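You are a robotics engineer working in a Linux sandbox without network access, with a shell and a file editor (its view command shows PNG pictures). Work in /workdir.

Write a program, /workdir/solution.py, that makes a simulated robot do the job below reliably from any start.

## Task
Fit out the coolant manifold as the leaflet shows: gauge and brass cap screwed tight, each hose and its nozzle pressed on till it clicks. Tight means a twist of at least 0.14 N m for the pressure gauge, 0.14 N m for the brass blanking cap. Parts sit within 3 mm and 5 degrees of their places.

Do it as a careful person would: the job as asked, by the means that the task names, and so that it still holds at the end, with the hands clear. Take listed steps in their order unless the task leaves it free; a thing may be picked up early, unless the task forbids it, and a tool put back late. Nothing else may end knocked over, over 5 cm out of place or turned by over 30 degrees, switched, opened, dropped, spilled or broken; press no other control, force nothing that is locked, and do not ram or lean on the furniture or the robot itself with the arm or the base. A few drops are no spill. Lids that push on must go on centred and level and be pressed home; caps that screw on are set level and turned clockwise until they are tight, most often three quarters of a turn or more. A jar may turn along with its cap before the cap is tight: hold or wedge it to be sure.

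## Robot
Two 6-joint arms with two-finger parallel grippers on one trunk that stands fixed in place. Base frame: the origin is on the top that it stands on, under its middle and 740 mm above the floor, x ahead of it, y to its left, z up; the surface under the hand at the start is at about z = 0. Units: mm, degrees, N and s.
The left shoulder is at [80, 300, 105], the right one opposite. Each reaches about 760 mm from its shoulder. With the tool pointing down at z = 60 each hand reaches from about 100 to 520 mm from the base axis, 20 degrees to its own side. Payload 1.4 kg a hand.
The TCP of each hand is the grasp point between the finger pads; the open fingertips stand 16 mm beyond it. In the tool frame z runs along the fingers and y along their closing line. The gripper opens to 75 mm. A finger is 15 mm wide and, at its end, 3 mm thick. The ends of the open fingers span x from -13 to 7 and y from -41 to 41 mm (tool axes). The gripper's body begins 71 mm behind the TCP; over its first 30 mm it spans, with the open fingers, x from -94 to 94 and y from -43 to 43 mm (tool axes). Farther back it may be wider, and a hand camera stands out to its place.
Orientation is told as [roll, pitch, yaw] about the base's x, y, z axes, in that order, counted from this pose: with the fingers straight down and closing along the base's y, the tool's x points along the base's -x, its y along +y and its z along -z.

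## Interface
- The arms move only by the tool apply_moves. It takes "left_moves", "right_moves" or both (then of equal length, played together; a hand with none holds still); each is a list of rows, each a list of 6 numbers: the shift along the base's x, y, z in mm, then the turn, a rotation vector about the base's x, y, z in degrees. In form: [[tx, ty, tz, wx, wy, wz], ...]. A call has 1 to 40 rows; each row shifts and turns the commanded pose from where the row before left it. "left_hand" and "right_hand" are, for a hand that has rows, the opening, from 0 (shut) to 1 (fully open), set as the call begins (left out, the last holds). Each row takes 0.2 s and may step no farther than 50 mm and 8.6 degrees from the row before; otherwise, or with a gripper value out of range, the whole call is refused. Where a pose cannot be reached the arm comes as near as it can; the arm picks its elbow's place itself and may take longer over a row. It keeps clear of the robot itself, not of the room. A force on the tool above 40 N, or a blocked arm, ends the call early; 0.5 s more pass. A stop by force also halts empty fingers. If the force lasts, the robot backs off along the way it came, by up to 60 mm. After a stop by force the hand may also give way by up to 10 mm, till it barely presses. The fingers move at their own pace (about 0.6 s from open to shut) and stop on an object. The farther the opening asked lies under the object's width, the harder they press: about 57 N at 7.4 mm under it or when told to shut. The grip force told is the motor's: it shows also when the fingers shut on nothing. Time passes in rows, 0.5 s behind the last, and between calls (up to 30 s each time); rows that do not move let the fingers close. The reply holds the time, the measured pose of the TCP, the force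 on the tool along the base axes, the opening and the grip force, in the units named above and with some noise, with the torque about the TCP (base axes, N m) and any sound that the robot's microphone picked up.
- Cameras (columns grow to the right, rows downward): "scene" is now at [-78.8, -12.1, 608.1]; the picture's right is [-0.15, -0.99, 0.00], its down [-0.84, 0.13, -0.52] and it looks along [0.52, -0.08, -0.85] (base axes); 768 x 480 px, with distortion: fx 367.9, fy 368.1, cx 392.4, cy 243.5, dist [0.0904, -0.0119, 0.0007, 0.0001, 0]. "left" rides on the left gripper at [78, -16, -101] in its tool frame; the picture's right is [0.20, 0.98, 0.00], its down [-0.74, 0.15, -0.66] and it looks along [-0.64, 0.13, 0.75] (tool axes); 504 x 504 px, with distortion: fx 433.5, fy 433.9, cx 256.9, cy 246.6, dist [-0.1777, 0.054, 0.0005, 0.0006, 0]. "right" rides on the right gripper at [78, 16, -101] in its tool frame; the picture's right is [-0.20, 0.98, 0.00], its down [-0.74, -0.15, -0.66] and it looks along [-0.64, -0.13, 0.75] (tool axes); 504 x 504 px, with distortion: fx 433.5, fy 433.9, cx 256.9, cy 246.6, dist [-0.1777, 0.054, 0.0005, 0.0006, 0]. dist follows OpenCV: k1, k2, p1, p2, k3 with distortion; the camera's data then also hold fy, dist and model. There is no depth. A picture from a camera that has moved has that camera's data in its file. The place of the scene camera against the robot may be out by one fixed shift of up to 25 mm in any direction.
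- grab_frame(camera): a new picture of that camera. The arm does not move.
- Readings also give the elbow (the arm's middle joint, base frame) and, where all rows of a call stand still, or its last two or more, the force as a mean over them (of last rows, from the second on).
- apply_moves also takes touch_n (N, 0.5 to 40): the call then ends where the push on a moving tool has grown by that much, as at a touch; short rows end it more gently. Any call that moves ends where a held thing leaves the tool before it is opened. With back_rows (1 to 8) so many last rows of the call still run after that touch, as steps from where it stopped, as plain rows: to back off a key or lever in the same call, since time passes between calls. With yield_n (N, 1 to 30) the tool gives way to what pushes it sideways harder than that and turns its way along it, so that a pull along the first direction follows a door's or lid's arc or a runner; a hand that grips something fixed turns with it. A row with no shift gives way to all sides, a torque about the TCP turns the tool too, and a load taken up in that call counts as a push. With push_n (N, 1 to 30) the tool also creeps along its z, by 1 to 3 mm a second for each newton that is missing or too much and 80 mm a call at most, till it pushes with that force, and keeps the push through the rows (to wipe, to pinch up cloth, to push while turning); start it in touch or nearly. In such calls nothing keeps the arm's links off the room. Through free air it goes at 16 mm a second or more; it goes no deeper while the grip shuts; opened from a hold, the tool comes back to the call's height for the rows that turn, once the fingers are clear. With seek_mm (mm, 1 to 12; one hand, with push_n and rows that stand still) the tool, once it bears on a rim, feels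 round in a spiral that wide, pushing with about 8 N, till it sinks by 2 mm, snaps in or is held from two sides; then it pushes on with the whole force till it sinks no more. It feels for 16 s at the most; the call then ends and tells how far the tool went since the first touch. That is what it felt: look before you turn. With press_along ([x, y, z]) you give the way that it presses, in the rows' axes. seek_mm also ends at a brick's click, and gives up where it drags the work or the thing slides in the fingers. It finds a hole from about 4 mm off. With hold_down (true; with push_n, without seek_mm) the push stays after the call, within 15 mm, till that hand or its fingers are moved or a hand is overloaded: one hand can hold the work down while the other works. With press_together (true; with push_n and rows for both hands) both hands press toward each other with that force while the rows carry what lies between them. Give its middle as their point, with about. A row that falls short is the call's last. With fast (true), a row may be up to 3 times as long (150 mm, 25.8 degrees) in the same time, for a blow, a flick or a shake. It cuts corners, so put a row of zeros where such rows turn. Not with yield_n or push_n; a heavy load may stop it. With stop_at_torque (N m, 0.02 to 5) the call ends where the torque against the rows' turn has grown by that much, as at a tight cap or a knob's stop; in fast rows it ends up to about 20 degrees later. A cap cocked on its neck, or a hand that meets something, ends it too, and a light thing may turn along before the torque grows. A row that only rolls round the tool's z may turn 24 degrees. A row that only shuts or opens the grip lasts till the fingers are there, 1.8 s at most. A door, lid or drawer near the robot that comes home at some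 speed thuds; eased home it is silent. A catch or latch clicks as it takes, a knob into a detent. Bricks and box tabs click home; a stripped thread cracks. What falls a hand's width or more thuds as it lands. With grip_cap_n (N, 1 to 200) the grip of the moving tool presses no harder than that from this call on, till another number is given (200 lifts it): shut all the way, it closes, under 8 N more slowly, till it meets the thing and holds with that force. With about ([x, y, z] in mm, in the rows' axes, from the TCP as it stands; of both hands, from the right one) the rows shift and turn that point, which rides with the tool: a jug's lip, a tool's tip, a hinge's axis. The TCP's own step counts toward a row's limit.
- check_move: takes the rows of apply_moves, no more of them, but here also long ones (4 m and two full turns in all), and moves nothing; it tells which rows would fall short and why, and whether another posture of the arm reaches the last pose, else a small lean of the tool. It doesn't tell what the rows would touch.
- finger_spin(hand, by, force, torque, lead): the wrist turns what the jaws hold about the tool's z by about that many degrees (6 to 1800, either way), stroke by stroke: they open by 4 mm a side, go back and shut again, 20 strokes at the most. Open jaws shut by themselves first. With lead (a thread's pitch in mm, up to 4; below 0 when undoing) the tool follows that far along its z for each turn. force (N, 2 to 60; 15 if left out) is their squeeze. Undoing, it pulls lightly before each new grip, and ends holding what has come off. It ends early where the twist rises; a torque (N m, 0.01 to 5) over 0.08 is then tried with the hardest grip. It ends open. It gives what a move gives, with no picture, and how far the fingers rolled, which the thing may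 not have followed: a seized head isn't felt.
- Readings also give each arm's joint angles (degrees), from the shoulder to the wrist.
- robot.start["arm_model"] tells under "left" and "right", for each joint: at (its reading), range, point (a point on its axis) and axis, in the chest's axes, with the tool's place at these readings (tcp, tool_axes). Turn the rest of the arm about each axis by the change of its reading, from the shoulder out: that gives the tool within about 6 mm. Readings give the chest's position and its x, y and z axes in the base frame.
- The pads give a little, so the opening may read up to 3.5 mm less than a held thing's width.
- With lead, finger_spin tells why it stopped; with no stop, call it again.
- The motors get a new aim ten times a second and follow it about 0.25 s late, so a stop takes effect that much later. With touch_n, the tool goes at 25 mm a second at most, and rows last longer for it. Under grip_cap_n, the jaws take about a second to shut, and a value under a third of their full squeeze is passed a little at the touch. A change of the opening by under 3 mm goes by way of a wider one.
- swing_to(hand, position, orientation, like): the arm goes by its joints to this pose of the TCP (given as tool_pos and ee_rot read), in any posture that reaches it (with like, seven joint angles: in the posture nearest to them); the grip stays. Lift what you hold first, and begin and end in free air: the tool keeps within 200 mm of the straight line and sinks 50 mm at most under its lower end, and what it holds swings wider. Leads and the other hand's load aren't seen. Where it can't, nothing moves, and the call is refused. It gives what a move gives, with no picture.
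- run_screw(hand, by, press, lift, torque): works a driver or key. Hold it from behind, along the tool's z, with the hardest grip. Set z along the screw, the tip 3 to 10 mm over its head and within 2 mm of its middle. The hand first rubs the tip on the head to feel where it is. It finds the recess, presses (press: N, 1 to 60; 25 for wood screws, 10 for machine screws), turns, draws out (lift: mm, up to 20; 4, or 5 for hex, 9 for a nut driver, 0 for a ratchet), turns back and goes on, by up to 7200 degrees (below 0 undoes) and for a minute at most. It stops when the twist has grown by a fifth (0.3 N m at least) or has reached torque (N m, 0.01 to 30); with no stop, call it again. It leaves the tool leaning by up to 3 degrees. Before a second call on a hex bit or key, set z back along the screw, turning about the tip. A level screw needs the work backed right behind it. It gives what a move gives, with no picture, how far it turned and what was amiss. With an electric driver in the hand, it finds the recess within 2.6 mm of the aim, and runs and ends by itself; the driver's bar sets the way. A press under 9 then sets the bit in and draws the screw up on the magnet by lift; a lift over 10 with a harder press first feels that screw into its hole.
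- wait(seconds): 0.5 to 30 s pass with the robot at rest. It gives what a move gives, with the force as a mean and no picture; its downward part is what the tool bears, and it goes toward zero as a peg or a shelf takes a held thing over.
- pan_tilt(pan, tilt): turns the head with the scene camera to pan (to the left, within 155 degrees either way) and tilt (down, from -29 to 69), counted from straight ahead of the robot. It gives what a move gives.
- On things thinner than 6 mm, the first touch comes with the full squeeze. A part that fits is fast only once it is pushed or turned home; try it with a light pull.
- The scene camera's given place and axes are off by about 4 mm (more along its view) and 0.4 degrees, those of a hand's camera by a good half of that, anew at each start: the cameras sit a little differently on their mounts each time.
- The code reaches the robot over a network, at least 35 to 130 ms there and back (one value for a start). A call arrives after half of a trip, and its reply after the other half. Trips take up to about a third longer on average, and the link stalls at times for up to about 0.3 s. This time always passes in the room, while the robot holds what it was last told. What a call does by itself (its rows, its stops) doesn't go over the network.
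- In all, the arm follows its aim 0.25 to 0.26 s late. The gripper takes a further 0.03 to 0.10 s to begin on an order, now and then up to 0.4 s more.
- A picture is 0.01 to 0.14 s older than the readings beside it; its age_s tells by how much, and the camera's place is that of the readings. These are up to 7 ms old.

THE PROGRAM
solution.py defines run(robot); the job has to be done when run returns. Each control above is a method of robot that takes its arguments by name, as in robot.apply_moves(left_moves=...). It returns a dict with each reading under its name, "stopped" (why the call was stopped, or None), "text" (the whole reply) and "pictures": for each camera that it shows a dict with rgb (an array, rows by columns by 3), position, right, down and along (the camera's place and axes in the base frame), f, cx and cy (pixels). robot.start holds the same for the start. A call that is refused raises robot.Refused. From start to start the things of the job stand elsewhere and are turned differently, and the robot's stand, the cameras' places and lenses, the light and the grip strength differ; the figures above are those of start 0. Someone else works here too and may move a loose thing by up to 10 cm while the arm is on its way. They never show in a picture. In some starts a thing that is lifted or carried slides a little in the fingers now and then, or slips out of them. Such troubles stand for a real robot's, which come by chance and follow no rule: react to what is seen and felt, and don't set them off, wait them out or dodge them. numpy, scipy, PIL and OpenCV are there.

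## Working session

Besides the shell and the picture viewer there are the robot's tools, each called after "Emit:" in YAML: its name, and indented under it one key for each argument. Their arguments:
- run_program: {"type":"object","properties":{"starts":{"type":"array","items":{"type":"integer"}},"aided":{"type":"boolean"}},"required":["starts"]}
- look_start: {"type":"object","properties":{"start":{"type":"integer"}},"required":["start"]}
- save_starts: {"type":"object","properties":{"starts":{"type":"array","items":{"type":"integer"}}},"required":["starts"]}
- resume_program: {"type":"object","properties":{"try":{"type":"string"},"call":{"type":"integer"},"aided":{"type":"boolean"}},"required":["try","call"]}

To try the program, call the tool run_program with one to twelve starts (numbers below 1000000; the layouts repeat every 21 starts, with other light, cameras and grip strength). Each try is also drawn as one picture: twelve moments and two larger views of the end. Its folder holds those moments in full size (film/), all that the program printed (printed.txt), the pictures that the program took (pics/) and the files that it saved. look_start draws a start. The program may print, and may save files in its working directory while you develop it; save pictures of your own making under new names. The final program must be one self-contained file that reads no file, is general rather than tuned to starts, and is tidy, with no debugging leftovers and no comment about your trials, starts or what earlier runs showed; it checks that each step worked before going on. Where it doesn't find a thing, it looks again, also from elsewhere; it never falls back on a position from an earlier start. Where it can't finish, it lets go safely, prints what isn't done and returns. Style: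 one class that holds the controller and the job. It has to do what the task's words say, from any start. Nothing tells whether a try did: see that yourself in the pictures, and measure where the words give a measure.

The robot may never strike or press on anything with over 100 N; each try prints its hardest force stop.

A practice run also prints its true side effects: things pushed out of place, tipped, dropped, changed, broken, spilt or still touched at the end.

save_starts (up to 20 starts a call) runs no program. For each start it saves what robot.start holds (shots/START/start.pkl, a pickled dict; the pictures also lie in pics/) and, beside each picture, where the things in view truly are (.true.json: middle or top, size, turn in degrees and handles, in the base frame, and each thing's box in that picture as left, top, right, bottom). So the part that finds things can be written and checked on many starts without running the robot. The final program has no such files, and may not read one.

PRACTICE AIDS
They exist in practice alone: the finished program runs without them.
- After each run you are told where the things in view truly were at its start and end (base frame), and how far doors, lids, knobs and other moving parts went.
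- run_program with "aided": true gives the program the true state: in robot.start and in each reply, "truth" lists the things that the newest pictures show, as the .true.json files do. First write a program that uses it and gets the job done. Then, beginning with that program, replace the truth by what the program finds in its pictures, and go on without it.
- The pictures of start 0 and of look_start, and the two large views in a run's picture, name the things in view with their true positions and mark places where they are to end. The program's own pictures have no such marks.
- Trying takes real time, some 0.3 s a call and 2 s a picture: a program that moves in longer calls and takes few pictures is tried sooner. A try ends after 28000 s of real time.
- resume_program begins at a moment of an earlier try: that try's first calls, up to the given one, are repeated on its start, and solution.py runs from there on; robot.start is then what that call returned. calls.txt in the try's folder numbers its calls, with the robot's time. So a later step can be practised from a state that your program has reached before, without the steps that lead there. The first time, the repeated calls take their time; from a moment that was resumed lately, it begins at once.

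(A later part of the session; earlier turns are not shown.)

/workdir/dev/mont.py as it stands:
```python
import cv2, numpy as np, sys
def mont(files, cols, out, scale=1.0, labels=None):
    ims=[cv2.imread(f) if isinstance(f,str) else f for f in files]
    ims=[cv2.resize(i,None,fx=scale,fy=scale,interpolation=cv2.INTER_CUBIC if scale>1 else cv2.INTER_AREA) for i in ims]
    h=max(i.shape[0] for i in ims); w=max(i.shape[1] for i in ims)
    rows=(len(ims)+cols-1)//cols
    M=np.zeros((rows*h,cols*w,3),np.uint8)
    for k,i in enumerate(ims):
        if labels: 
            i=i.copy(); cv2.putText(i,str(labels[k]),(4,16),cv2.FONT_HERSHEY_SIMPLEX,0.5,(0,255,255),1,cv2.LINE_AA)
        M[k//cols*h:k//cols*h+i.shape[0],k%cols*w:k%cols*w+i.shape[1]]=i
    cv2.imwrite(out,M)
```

View /workdir/tmp/a.png

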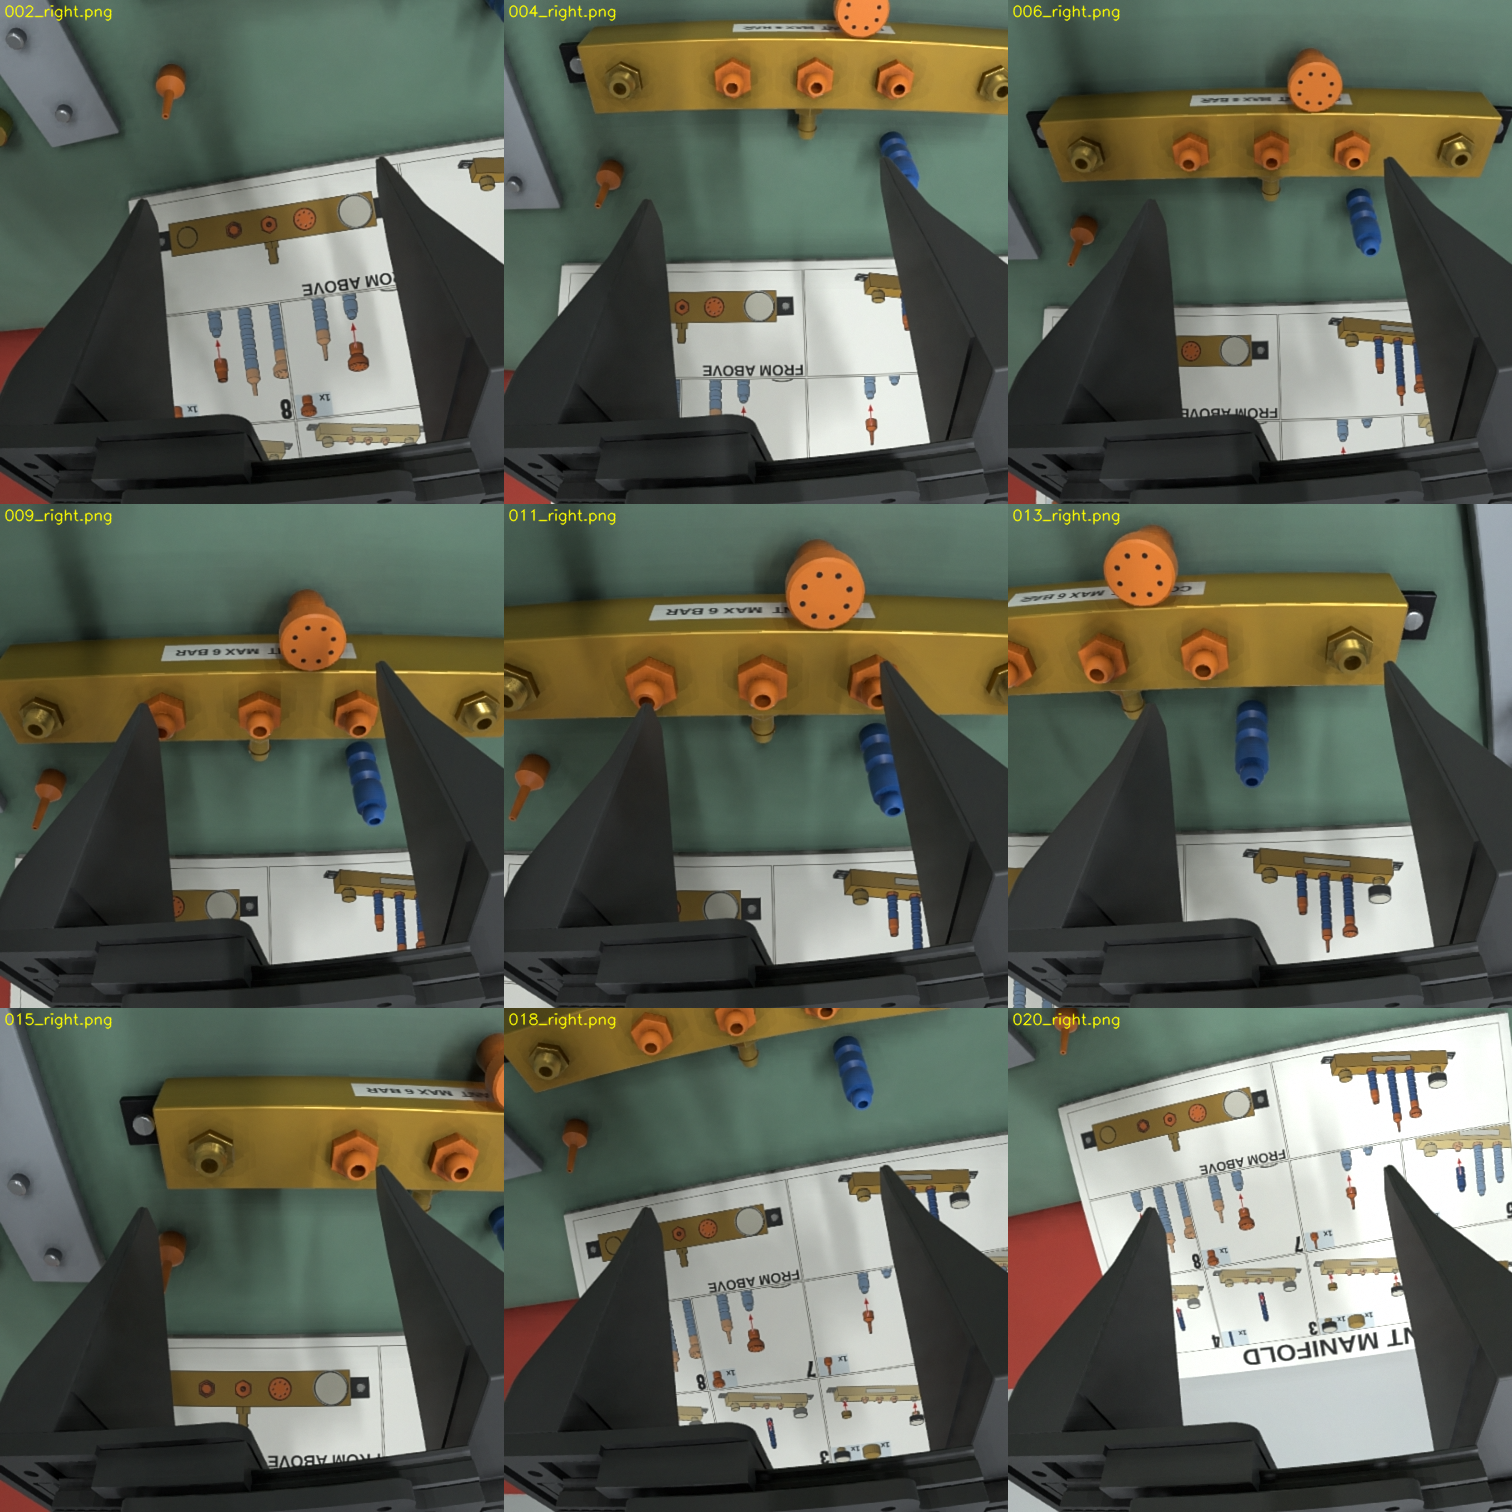

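View /workdir/tmp/b.png

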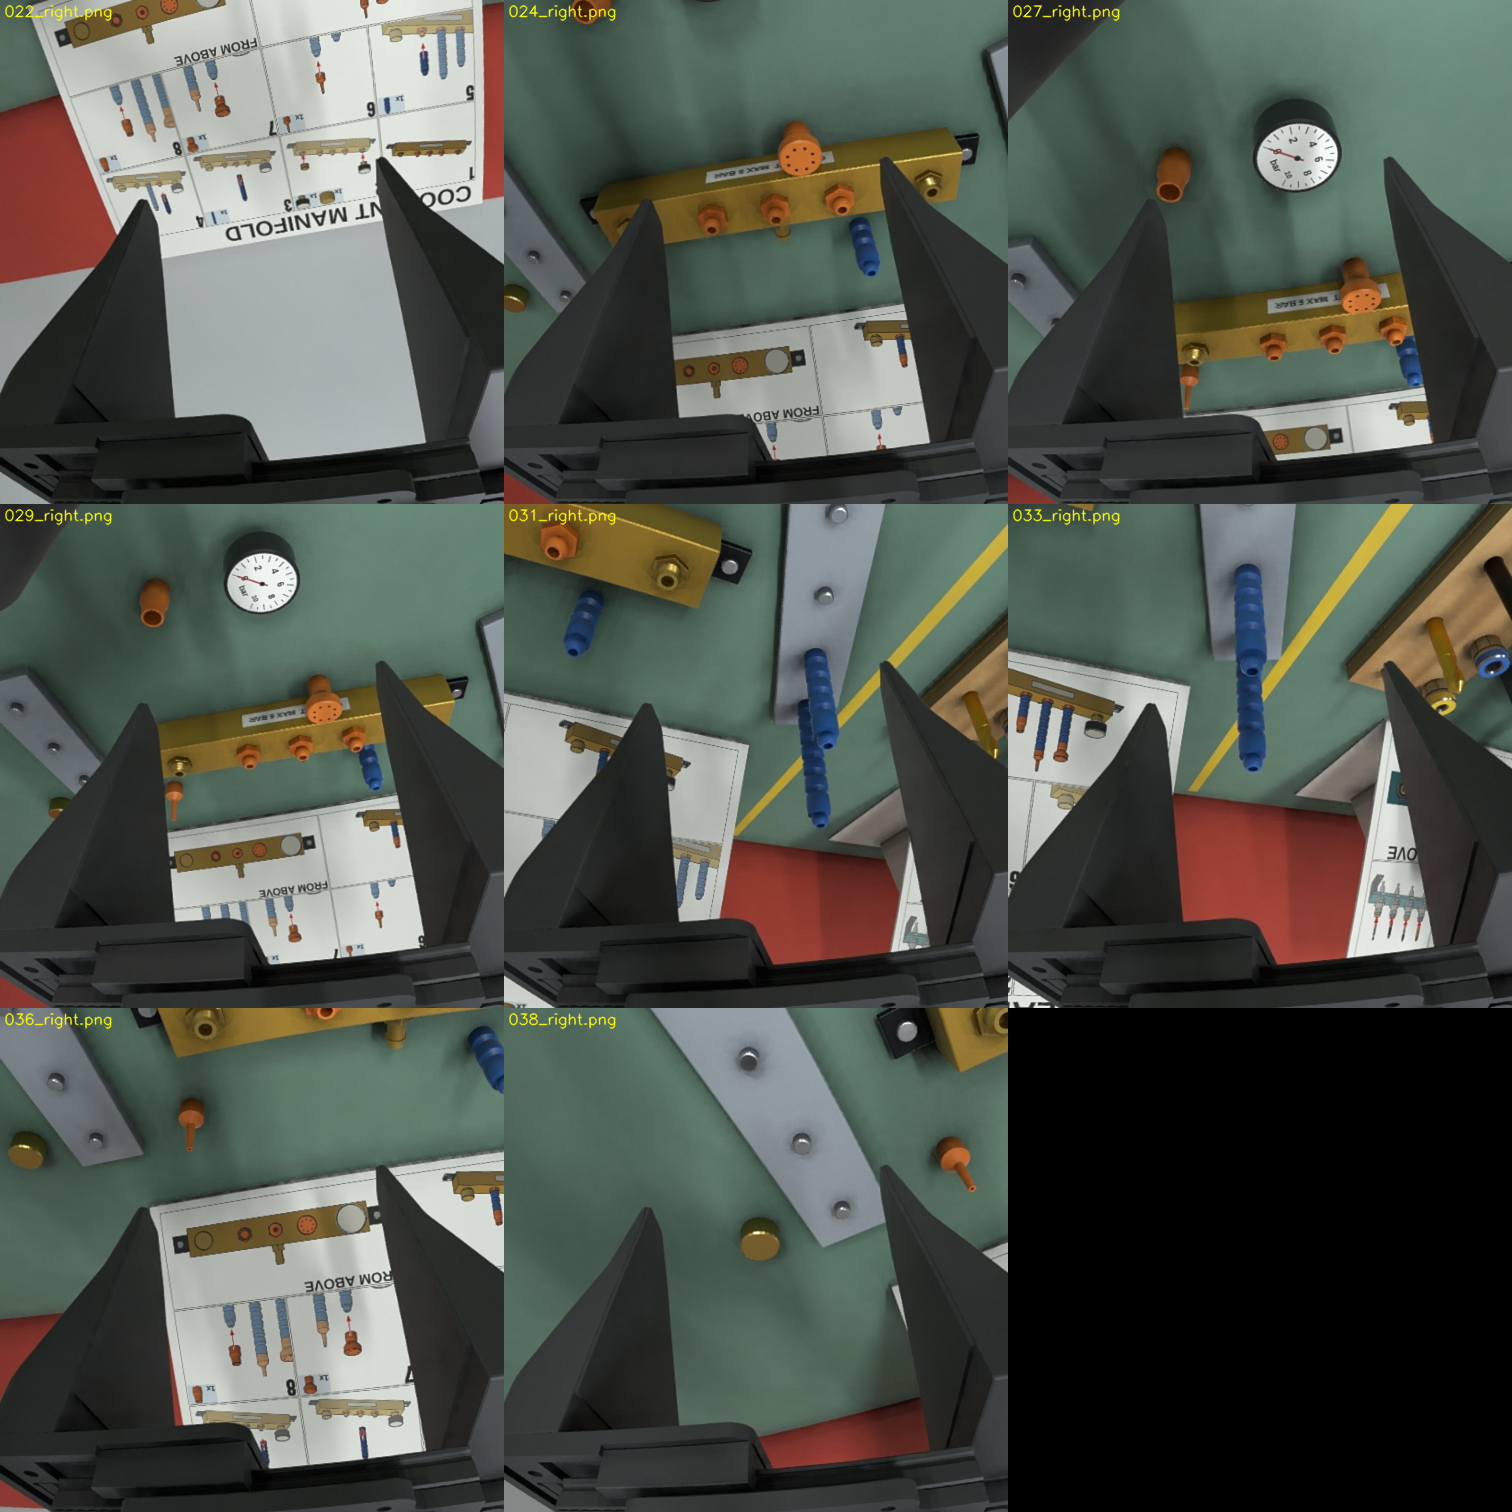

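```bash
cd /workdir; cat > dev/cam.py <<'E'
import numpy as np, cv2
class Cam:
    def __init__(s,p):
        s.rgb=p.get('rgb'); s.c=np.array(p['position'],float)
        R=np.array([p['right'],p['down'],p['along']],float).T
        u,_,v=np.linalg.svd(R); s.R=u@v
        s.K=np.array([[p['f'],0,p['cx']],[0,p['fy'],p['cy']],[0,0,1.]]); s.d=np.array(p['dist'],float)
    def pc(s,X):
        x=X[...,0]/X[...,2]; y=X[...,1]/X[...,2]; r=x*x+y*y; k1,k2,p1,p2,k3=s.d
        g=1+r*(k1+r*(k2+r*k3))
        return np.stack([s.K[0,0]*(x*g+2*p1*x*y+p2*(r+2*x*x))+s.K[0,2],s.K[1,1]*(y*g+p1*(r+2*y*y)+2*p2*x*y)+s.K[1,2]],-1)
    def proj(s,P): return s.pc((np.asarray(P,float)-s.c)@s.R)
    def ray(s,uv):
        n=cv2.undistortPointsIter(np.asarray(uv,float).reshape(-1,1,2),s.K,s.d,None,None,(3,30,1e-9)).reshape(-1,2)
        return np.c_[n,np.ones(len(n))]@s.R.T
    def onz(s,uv,z):
        r=s.ray(uv); return s.c+r*((z-s.c[2])/r[:,2])[:,None]
E
python3 - <<'E'
import sys,pickle,json; sys.path.insert(0,'/workdir/dev')
from cam import *
L=pickle.load(open('/workdir/runs/003_start0/log.pkl','rb'))
print(L[4][1]['truth'])
for i,(t,r) in enumerate(L):
    if t!='grab_frame': continue
    n,p=list(r['pictures'].items())[0]; c=Cam(p)
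    tr=r['truth']; tr=tr['things'] if isinstance(tr,dict) else tr
    s=''
    for th in tr:
        b=th.get('box')
        if b is None or 'board' in th['name'] or 'collet' in th['name']: continue
        if isinstance(b,dict): b=b.get(n)
        if b is None: continue
        s+=f" {th['name'][:6]} {np.round(c.proj(th['centre'])-[(b[0]+b[2])/2,(b[1]+b[3])/2])}"
    print(i,n,s)
for i in range(20):
    d=json.load(open(f'/workdir/shots/{i}/pics/000_scene.true.json'))
    for t in d['things']:
        if t['tilt']!=0 or 'leaflet' in t['name']: print(i,t)
E
```

```text
[{'name': 'pressure gauge', 'centre': [188.0, -225.0, 17.0], 'size': [40.0, 40.0, 34.0], 'yaw': 12.0, 'tilt': 0, 'foot_top_z': [0.0, 34.0]}, {'name': 'brass blanking cap', 'centre': [420.0, -483.0, 8.0], 'size': [26.0, 26.0, 16.0], 'yaw': -177.0, 'tilt': 0, 'foot_top_z': [0.0, 16.0]}, {'name': 'long coolant hose', 'centre': [432.0, 16.0, 63.0], 'size': [17.0, 17.0, 107.0], 'yaw': -67.0, 'tilt': 0, 'foot_top_z': [10.0, 117.0]}, {'name': 'medium coolant hose', 'centre': [383.0, -5.0, 49.0], 'size': [17.0, 17.0, 79.0], 'yaw': -67.0, 'tilt': 0, 'foot_top_z': [10.0, 89.0]}, {'name': 'short coolant hose', 'centre': [399.0, -161.0, 25.0], 'size': [17.0, 17.0, 51.0], 'yaw': 22.0, 'tilt': 0, 'foot_top_z': [0.0, 51.0]}, {'name': 'needle nozzle', 'centre': [420.0, -353.0, 20.0], 'size': [17.0, 17.0, 40.0], 'yaw': 165.0, 'tilt': 0, 'foot_top_z': [0.0, 40.0]}, {'name': 'shower nozzle', 'centre': [306.0, -199.0, 16.0], 'size': [26.0, 26.0, 32.0], 'yaw': 20.0, 'tilt': 0, 'foot_top_z': [0.0, 32.0]}, {'name': 'wide nozzle', 'centre': [198.0, -289.0, 14.0], 'size': [17.0, 17.0, 28.0], 'yaw': 86.0, 'tilt': 0, 'foot_top_z': [0.0, 28.0]}, {'name': 'yellow collet', 'centre': [419.0, 182.0, 23.0], 'size': [26.0, 26.0, 34.0], 'yaw':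 -90.0, 'tilt': 0, 'foot_top_z': [6.0, 40.0]}, {'name': 'blue collet', 'centre': [363.0, 182.0, 23.0], 'size': [26.0, 26.0, 34.0], 'yaw': -90.0, 'tilt': 0, 'foot_top_z': [6.0, 40.0]}, {'name': 'blue collet', 'centre': [307.0, 182.0, 23.0], 'size': [26.0, 26.0, 34.0], 'yaw': -90.0, 'tilt': 0, 'foot_top_z': [6.0, 40.0]}, {'name': 'knurled collet nut', 'centre': [255.0, 289.0, 11.0], 'size': [42.0, 42.0, 21.0], 'yaw': -90.0, 'tilt': 0, 'foot_top_z': [0.0, 21.0]}, {'name': 'ball stylus', 'centre': [419.0, 128.0, 47.0], 'size': [8.0, 8.0, 81.0], 'yaw': -90.0, 'tilt': 0, 'foot_top_z': [6.0, 87.0]}, {'name': 'spot drill', 'centre': [363.0, 128.0, 43.0], 'size': [12.0, 12.0, 74.0], 'yaw': -90.0, 'tilt': 0, 'foot_top_z': [6.0, 80.0]}, {'name': 'collet block', 'centre': [335.0, 155.0, 9.0], 'size': [96.0, 212.0, 18.0], 'yaw': -90.0, 'tilt': 0, 'foot_top_z': [0.0, 18.0]}, {'name': 'knurled collet nut', 'centre': [255.0, 363.0, 11.0], 'size': [42.0, 42.0, 21.0], 'yaw': -90.0, 'tilt': 0, 'foot_top_z': [0.0, 21.0]}]
2 right 
4 right 
6 right 
7 scene 
9 right 
11 right 
13 right 
15 right 
17 right 
19 right 
21 right 
23 right 
25 right 
27 right 
29 right 
31 right 
33 right 
35 right 
36 scene 
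4 {'name': 'coolant manifold leaflet', 'centre': [557.0, -260.0, 133.0], 'size': [420.0, 193.0, 265.0], 'yaw': -94.0, 'tilt': 0, 'foot_top_z': [0.0, 265.0], 'box': [171, 96, 408, 274]}
4 {'name': 'tool holder leaflet', 'centre': [539.0, 400.0, 133.0], 'size': [420.0, 193.0, 265.0], 'yaw': -90.0, 'tilt': 0, 'foot_top_z': [0.0, 265.0], 'box': [-22, 184, 115, 406]}
5 {'name': 'coolant manifold leaflet', 'centre': [540.0, -238.0, 133.0], 'size': [420.0, 193.0, 265.0], 'yaw': -84.0, 'tilt': 0, 'foot_top_z': [0.0, 265.0], 'box': [287, -3, 513, 178]}
5 {'name': 'tool holder leaflet', 'centre': [539.0, 400.0, 133.0], 'size': [420.0, 193.0, 265.0], 'yaw': -90.0, 'tilt': 0, 'foot_top_z': [0.0, 265.0], 'box': [-26, 5, 228, 228]}
7 {'name': 'brass blanking cap', 'centre': [208.0, -434.0, 14.0], 'size': [26.0, 26.0, 16.0], 'yaw': -17.0, 'tilt': 33, 'foot_top_z': [-2.0, 29.0], 'box': [419, 217, 431, 229]}
7 {'name': 'tool holder leaflet', 'centre': [539.0, 400.0, 133.0], 'size': [420.0, 193.0, 265.0], 'yaw': -90.0, 'tilt': 0, 'foot_top_z': [0.0, 265.0], 'box': [-23, 217, 109, 395]}
12 {'name': 'brass blanking cap', 'centre': [354.0, -356.0, 13.0], 'size': [26.0, 26.0, 16.0], 'yaw': -81.0, 'tilt': 26, 'foot_top_z': [-1.0, 27.0], 'box': [437, 153, 450, 165]}
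13 {'name': 'needle nozzle', 'centre': [285.0, -233.0, 6.0], 'size': [17.0, 17.0, 40.0], 'yaw': 134.0, 'tilt': 103, 'foot_top_z': [-8.0, 21.0], 'box': [437, 196, 459, 206]}
13 {'name': 'coolant manifold leaflet', 'centre': [508.0, -156.0, 133.0], 'size': [420.0, 193.0, 265.0], 'yaw': -92.0, 'tilt': 0, 'foot_top_z': [0.0, 265.0], 'box': [228, -4, 487, 187]}
14 {'name': 'coolant manifold leaflet', 'centre': [574.0, -293.0, 133.0], 'size': [420.0, 193.0, 265.0], 'yaw': -91.0, 'tilt': 0, 'foot_top_z': [0.0, 265.0], 'box': [396, 121, 577, 252]}
17 {'name': 'coolant manifold leaflet', 'centre': [471.0, 23.0, 133.0], 'size': [420.0, 193.0, 265.0], 'yaw': -133.0, 'tilt': 0, 'foot_top_z': [0.0, 265.0], 'box': [392, 27, 611, 273]}
19 {'name': 'short coolant hose', 'centre': [283.0, -195.0, 8.0], 'size': [17.0, 17.0, 51.0], 'yaw': 85.0, 'tilt': 90, 'foot_top_z': [-2.0, 19.0], 'box': [387, 261, 403, 285]}
```

```bash
cd /workdir; python3 -c "
import sys,glob; sys.path.insert(0,'dev')
from mont import *
P='runs/003_start0/pics/'
def c(f,x,y,w=170,h=170): return cv2.imread(P+f+'_right.png')[y:y+h,x:x+w][::-1,::-1]
mont([c('011',180,100),c('013',280,60),c('013',160,140),c('015',100,60),c('027',120,80,230,170),c('011',0,200),c('031',230,140,170,200),c('038',170,120),c('011',240,20)],3,'tmp/a.png',2.4)
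"
```

```text
(no output)
```

View /workdir/tmp/a.png

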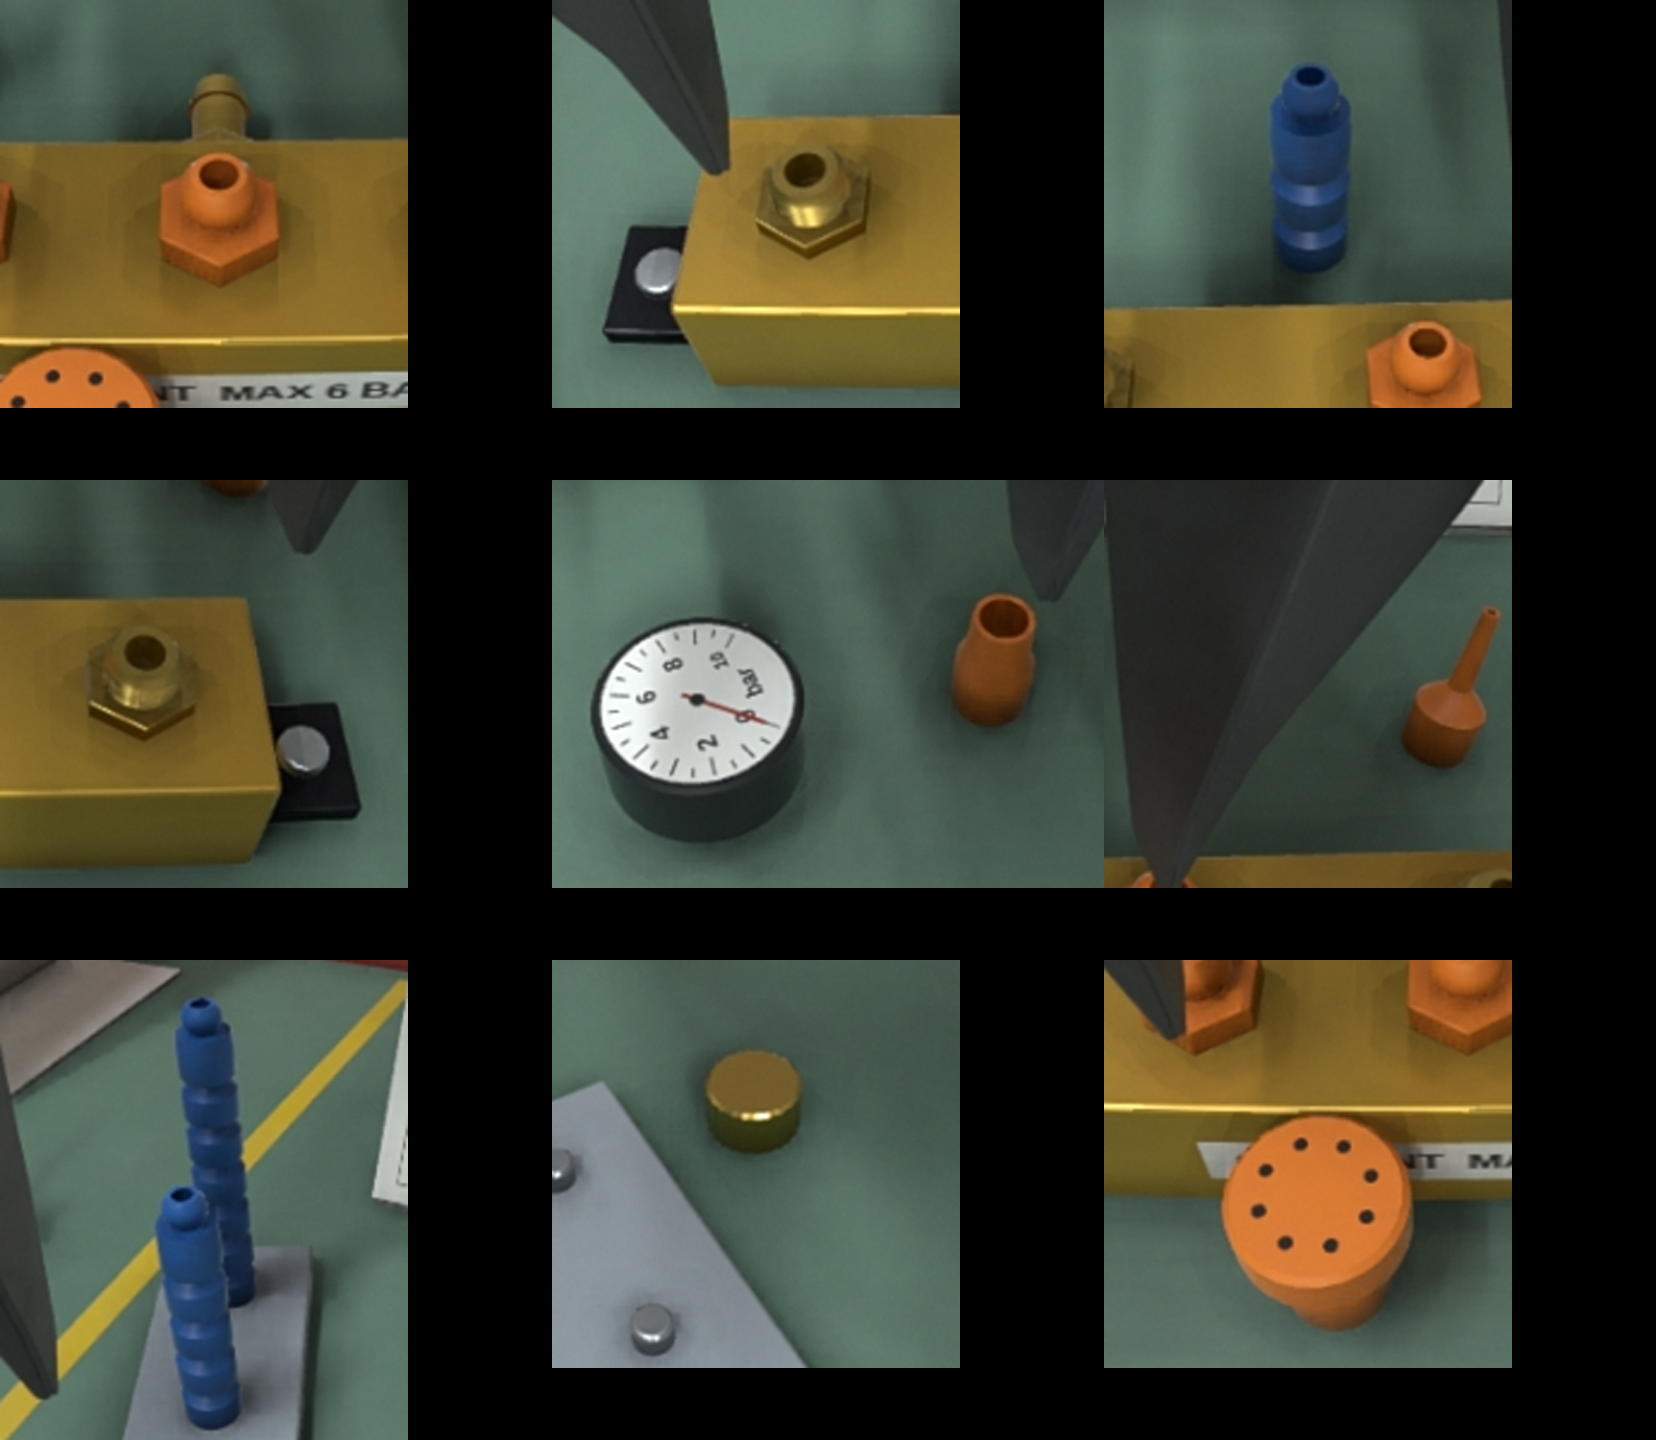

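```bash
cd /workdir; cat > dev/ba0.py <<'E'
import sys,pickle,json; sys.path.insert(0,'/workdir/dev')
from cam import *; from kin import *
from scipy.optimize import least_squares
np.set_printoptions(precision=1,suppress=True,linewidth=160)
O={'004':dict(cN=(118,85),s3=(228,88),s2=(312,87),s1=(394,88),gN=(497,86),sh=(358,12),ne=(94,205),btc=(90,112),ftc=(76,47),fbc=(87,28)),
'006':dict(cN=(77,160),s3=(180,163),s2=(263,161),s1=(347,161),gN=(453,160),sh=(307,87),ne=(63,263),so=(363,250),btc=(47,181),btg=(476,176),ftc=(33,122),ftg=(490,118),fbc=(42,95),fbg=(484,91)),
'009':dict(cN=(38,221),s2=(260,225),s1=(358,221),gN=(483,216),sh=(312,137),ne=(36,323),so=(375,316)),
'013':dict(gN=(344,158),s1=(194,163),s2=(90,169),so=(244,277),sh=(132,68),ftg=(399,100),fbg=(381,70)),
'015':dict(cN=(209,157),s3=(357,161),s2=(459,165),ftc=(153,100),fbc=(163,70),btc=(167,180)),
'024':dict(s3=(208,229),s2=(273,219),s1=(338,208),gN=(428,191),sh=(297,156),so=(367,271),cap=(11,299),ftg=(460,153),fbg=(450,128),btg=(453,199),fbc=(96,184)),
'027':dict(ga=(289,158),wi=(162,191),sh=(353,301),cN=(187,359),s3=(267,354),s2=(327,346),s1=(390,339),ne=(178,405),so=(407,383)),
'029':dict(ga=(262,80),wi=(152,113),sh=(324,208),cN=(179,267),s3=(250,261),s2=(303,253),s1=(358,245),ne=(174,315),so=(375,282),cap=(58,305)),
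'031':dict(gN=(163,76),s1=(49,48),so=(70,148),me=(324,241),lo=(317,319),btg=(194,104),ftg=(217,50)),
'036':dict(cN=(205,22),ne=(190,139),cap=(26,143),btc=(178,49))}
F=dict(sh=(306,-199,32),ne=(420,-353,40),so=(399,-161,51),cap=(420,-483,16),ga=(188,-225,34),wi=(198,-289,28),me=(383,-5,89),lo=(432,16,117))
C={k:Cam(json.load(open(f'/workdir/runs/003_start0/pics/{k}_right.json'))) for k in O}
def pts(m):
    x,y,a,sp,np_,zs,zn,L,W,H=m
    d=dict(s1=(0,sp,zs),s2=(0,0,zs),s3=(0,-sp,zs),gN=(0,np_,zn),cN=(0,-np_,zn),btc=(W,-L,H),btg=(W,L,H),ftc=(-W,-L,H),ftg=(-W,L,H),fbc=(-W,-L,0),fbg=(-W,L,0))
    d={k:rv([0,0,a])@np.array(v)+[x,y,0] for k,v in d.items()}; d.update(F); return d
def res(v):
    P=pts(v[:10]); r=[]
    for i,(k,o) in enumerate(O.items()):
        e=v[10+6*i:16+6*i]; c=C[k]; R=rv(e[3:])@c.R
        for n,u in o.items(): r+=list(c.pc((np.array(P[n])-c.c-e[:3])@R)-u)
        r+=list(e/[30,30,30,10,10,10])
    return np.array(r)
s=least_squares(res,np.r_[350,-230,0,40,95,40,40,115,17,25,np.zeros(6*len(O))],loss='soft_l1')
print(s.x[:10],np.sqrt(np.mean(s.fun**2)))
for i,k in enumerate(O):
    e=s.x[10+6*i:16+6*i]; c=C[k]
    t=c.R@np.array([0,-5,128.]); print(k,c.c,e,'tcp err',e[:3]+rv(e[3:])@t-t)
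E
python3 dev/ba0.py
```

```text
[ 340.9 -219.8   -0.1   42.1  100.3   43.4   39.4  122.6   19.4   29. ] 1.2761326327392366
004 [ 251.3 -247.6  251.5] [-8.5 -0.4 -3.9  0.1 -5.1  1. ] tcp err [0.1 1.3 3.6]
006 [ 222.7 -224.1  231. ] [-10.1   2.4  -8.4  -0.1  -5.9   0.7] tcp err [-0.1  3.2  0.3]
009 [ 222.8 -222.   181. ] [-5.6  2.3 -1.8 -0.1 -4.1  0.6] tcp err [1.3 3.  4.3]
013 [ 252.2 -158.9  186.3] [-5.5 -0.1 -2.   1.6 -3.7  1.1] tcp err [0.8 4.3 3.5]
015 [ 251.9 -296.3  188.8] [-9.2 -3.4 -5.1 -0.3 -5.3  1.3] tcp err [-0.2 -2.   2.7]
024 [ 163.5 -201.4  250.9] [-15.4   5.4 -10.5  -0.4  -6.8   0.9] tcp err [-4.   6.  -0.3]
027 [  84.6 -224.6  200.8] [-10.6   2.1  -7.6   0.5  -5.8   0.8] tcp err [-0.8  4.1  0.7]
029 [  65.6 -222.9  232.8] [-10.3   4.5  -9.    0.8  -5.8   0.8] tcp err [-2.   7.1  0.8]
031 [ 212.4 -139.5  242. ] [-11.2   6.4  -6.1   1.9  -5.6   0.4] tcp err [-3.7  9.7  4.2]
036 [ 232.4 -281.   236. ] [-12.1   3.4  -9.5  -3.1  -6.4   1.1] tcp err [-4.   1.6  3.2]
```

```bash
cd /workdir; cat > dev/col.py <<'E'
import cv2,numpy as np,json
out=[]
for cam in ['scene','right','left']:
  for i in range(20):
    im=cv2.imread(f'shots/{i}/pics/000_{cam}.png')[...,::-1].astype(np.float32)
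    b=cv2.GaussianBlur(im,(0,0),1)+4
    A=np.log(b[...,0]/b[...,1]);B=np.log(b[...,2]/b[...,1])
    g=(A<-.08)&(A>-.7)&(B<-.0)&(B>-.45)&(b[...,1]>50)&(A+B<-.2)
    w=(b.min(2)>130)&(abs(A)<.2)&(abs(B)<.3)
    n=(im-cv2.GaussianBlur(im,(0,0),1.5))[g]
    print(cam,i,'green',np.median(im[g],0),round(np.median(A[g]),2),round(np.median(B[g]),2),'white',round(np.median(A[w]),2),round(np.median(B[w]),2),'noise',np.round(1.48*np.median(abs(n),0),1))
E
python3 dev/col.py; python3 -c "
import sys,glob; sys.path.insert(0,'dev')
from mont import *
mont([f'shots/{i}/pics/000_{\"left\" if i in (11,17) else \"right\"}.png' for i in range(20)],5,'tmp/a.png',0.65,list(range(20)))"
```

```text
scene 0 green [74. 97. 84.] -0.26 -0.13 white -0.02 -0.03 noise [0.8 0.8 0.8]
scene 1 green [ 94. 113.  93.] -0.17 -0.19 white 0.04 -0.07 noise [0.9 0.9 0.9]
scene 2 green [ 87. 107.  94.] -0.2 -0.13 white 0.01 -0.01 noise [0.9 0.9 0.9]
scene 3 green [ 87. 108.  90.] -0.2 -0.17 white 0.02 -0.05 noise [0.9 0.9 0.9]
scene 4 green [ 95. 112.  86.] -0.16 -0.26 white 0.05 -0.12 noise [0.9 0.9 0.8]
scene 5 green [ 85. 109.  98.] -0.24 -0.1 white -0.01 -0.0 noise [0.8 0.8 0.8]
scene 6 green [ 91. 113.  92.] -0.2 -0.2 white 0.01 -0.06 noise [1.  0.9 0.9]
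scene 7 green [81. 97. 81.] -0.17 -0.18 white 0.05 -0.07 noise [0.9 0.9 0.9]
scene 8 green [72. 91. 76.] -0.21 -0.17 white 0.01 -0.04 noise [0.8 0.8 0.8]
scene 9 green [106. 137. 116.] -0.24 -0.15 white -0.03 -0.04 noise [1. 1. 1.]
scene 10 green [107. 136. 110.] -0.22 -0.2 white -0.01 -0.07 noise [1. 1. 1.]
scene 11 green [ 84. 100.  85.] -0.17 -0.16 white 0.04 -0.06 noise [0.9 0.9 0.9]
scene 12 green [101. 123. 105.] -0.18 -0.15 white 0.02 -0.04 noise [0.9 0.9 0.9]
scene 13 green [ 86. 109.  96.] -0.22 -0.12 white 0.0 -0.01 noise [0.9 0.9 0.9]
scene 14 green [73. 95. 84.] -0.25 -0.11 white -0.03 0.02 noise [0.9 0.9 0.9]
scene 15 green [ 82. 101.  84.] -0.19 -0.17 white 0.04 -0.06 noise [0.8 0.8 0.8]
scene 16 green [ 84. 103.  86.] -0.2 -0.17 white 0.03 -0.06 noise [0.9 0.9 0.9]
scene 17 green [ 86. 100.  79.] -0.13 -0.23 white 0.05 -0.1 noise [0.9 0.9 0.9]
scene 18 green [105. 126. 100.] -0.17 -0.22 white 0.03 -0.08 noise [0.9 0.9 0.9]
scene 19 green [ 87. 109.  92.] -0.21 -0.16 white 0.0 -0.04 noise [0.8 0.8 0.8]
right 0 green [ 86. 108.  95.] -0.24 -0.13 white -0.02 -0.03 noise [0.9 0.9 0.9]
right 1 green [100. 115.  95.] -0.15 -0.19 white 0.07 -0.09 noise [0.9 0.9 0.9]
right 2 green [79. 98. 85.] -0.2 -0.14 white 0.02 -0.03 noise [0.7 0.7 0.7]
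right 3 green [ 87. 107.  90.] -0.2 -0.17 white 0.02 -0.07 noise [0.9 0.9 0.9]
right 4 green [ 91. 110.  86.] -0.18 -0.23 white 0.05 -0.12 noise [0.7 0.7 0.7]
right 5 green [64. 81. 76.] -0.23 -0.05 white 0.0 0.04 noise [0.8 0.8 0.8]
right 6 green [ 89. 108.  88.] -0.18 -0.19 white 0.04 -0.08 noise [0.8 0.8 0.8]
right 7 green [79. 95. 78.] -0.18 -0.19 white nan nan noise [0.7 0.7 0.7]
right 8 green [73. 92. 77.] -0.22 -0.17 white 0.0 -0.06 noise [0.7 0.8 0.7]
right 9 green [105. 133. 114.] -0.24 -0.15 white -0.02 -0.04 noise [0.8 0.8 0.8]
right 10 green [ 96. 121. 101.] -0.22 -0.18 white 0.0 -0.07 noise [0.8 0.8 0.8]
right 11 green [ 91. 110.  92.] -0.16 -0.16 white -0.15 -0.12 noise [0.7 0.7 0.7]
right 12 green [102. 119.  99.] -0.16 -0.18 white 0.05 -0.07 noise [0.8 0.8 0.8]
right 13 green [ 89. 109.  95.] -0.2 -0.13 white 0.01 -0.03 noise [0.9 0.9 0.9]
right 14 green [70. 98. 92.] -0.32 -0.06 white -0.09 0.03 noise [0.8 0.8 0.8]
right 15 green [ 86. 102.  83.] -0.17 -0.2 white 0.05 -0.09 noise [0.8 0.8 0.8]
right 16 green [78. 95. 80.] -0.18 -0.16 white 0.04 -0.06 noise [0.7 0.7 0.7]
right 17 green [115. 129. 103.] -0.11 -0.22 white -0.09 -0.17 noise [0.7 0.7 0.7]
right 18 green [ 90. 111.  90.] -0.21 -0.21 white 0.0 -0.09 noise [0.8 0.8 0.8]
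right 19 green [ 89. 107.  90.] -0.18 -0.17 white 0.03 -0.07 noise [0.8 0.8 0.8]
left 0 green [58. 76. 64.] -0.24 -0.15 white -0.01 -0.05 noise [0.9 0.9 0.9]
left 1 green [63. 79. 67.] -0.19 -0.19 white 0.03 -0.08 noise [1.  0.9 0.9]
left 2 green [70. 86. 77.] -0.21 -0.12 white 0.01 -0.01 noise [0.8 0.9 0.8]
left 3 green [69. 84. 70.] -0.19 -0.18 white 0.03 -0.07 noise [0.9 0.9 0.9]
left 4 green [109. 134. 109.] -0.15 -0.2 white 0.03 -0.11 noise [0.8 0.8 0.8]
left 5 green [ 85. 102.  90.] -0.17 -0.12 white 0.05 -0.03 noise [0.8 0.8 0.8]
left 6 green [76. 92. 80.] -0.18 -0.18 white 0.03 -0.09 noise [1. 1. 1.]
left 7 green [ 91. 108.  87.] -0.1 -0.22 white 0.11 -0.11 noise [0.8 0.8 0.8]
left 8 green [85. 99. 83.] -0.16 -0.17 white 0.04 -0.07 noise [0.9 0.9 0.9]
left 9 green [ 84. 107.  92.] -0.24 -0.15 white -0.02 -0.06 noise [1.  1.  0.9]
left 10 green [77. 98. 82.] -0.22 -0.16 white -0.0 -0.06 noise [1. 1. 1.]
left 11 green [121. 146. 124.] -0.18 -0.16 white -0.14 -0.12 noise [0.9 0.9 0.9]
left 12 green [69. 89. 82.] -0.17 -0.17 white 0.05 -0.1 noise [0.9 0.9 0.9]
left 13 green [104. 118. 102.] -0.13 -0.14 white 0.0 -0.04 noise [0.8 0.9 0.8]
left 14 green [65. 83. 75.] -0.24 -0.11 white -0.01 -0.0 noise [0.9 0.9 0.9]
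left 15 green [81. 99. 86.] -0.18 -0.19 white 0.02 -0.09 noise [1.1 1.  1. ]
left 16 green [64. 81. 69.] -0.23 -0.16 white 0.0 -0.05 noise [0.9 0.9 0.9]
left 17 green [78. 94. 77.] -0.18 -0.19 white -0.01 -0.02 noise [0.8 0.8 0.8]
left 18 green [60. 96. 80.] -0.32 -0.1 white 0.02 -0.06 noise [0.8 0.8 0.8]
left 19 green [ 96. 110.  92.] -0.14 -0.18 white 0.05 -0.08 noise [0.9 0.9 0.9]
numpy/_core/fromnumeric.py:3860: RuntimeWarning: Mean of empty slice.
  return _methods._mean(a, axis=axis, dtype=dtype,
numpy/_core/_methods.py:144: RuntimeWarning: invalid value encountered in divide
  ret = ret.dtype.type(ret / rcount)
```

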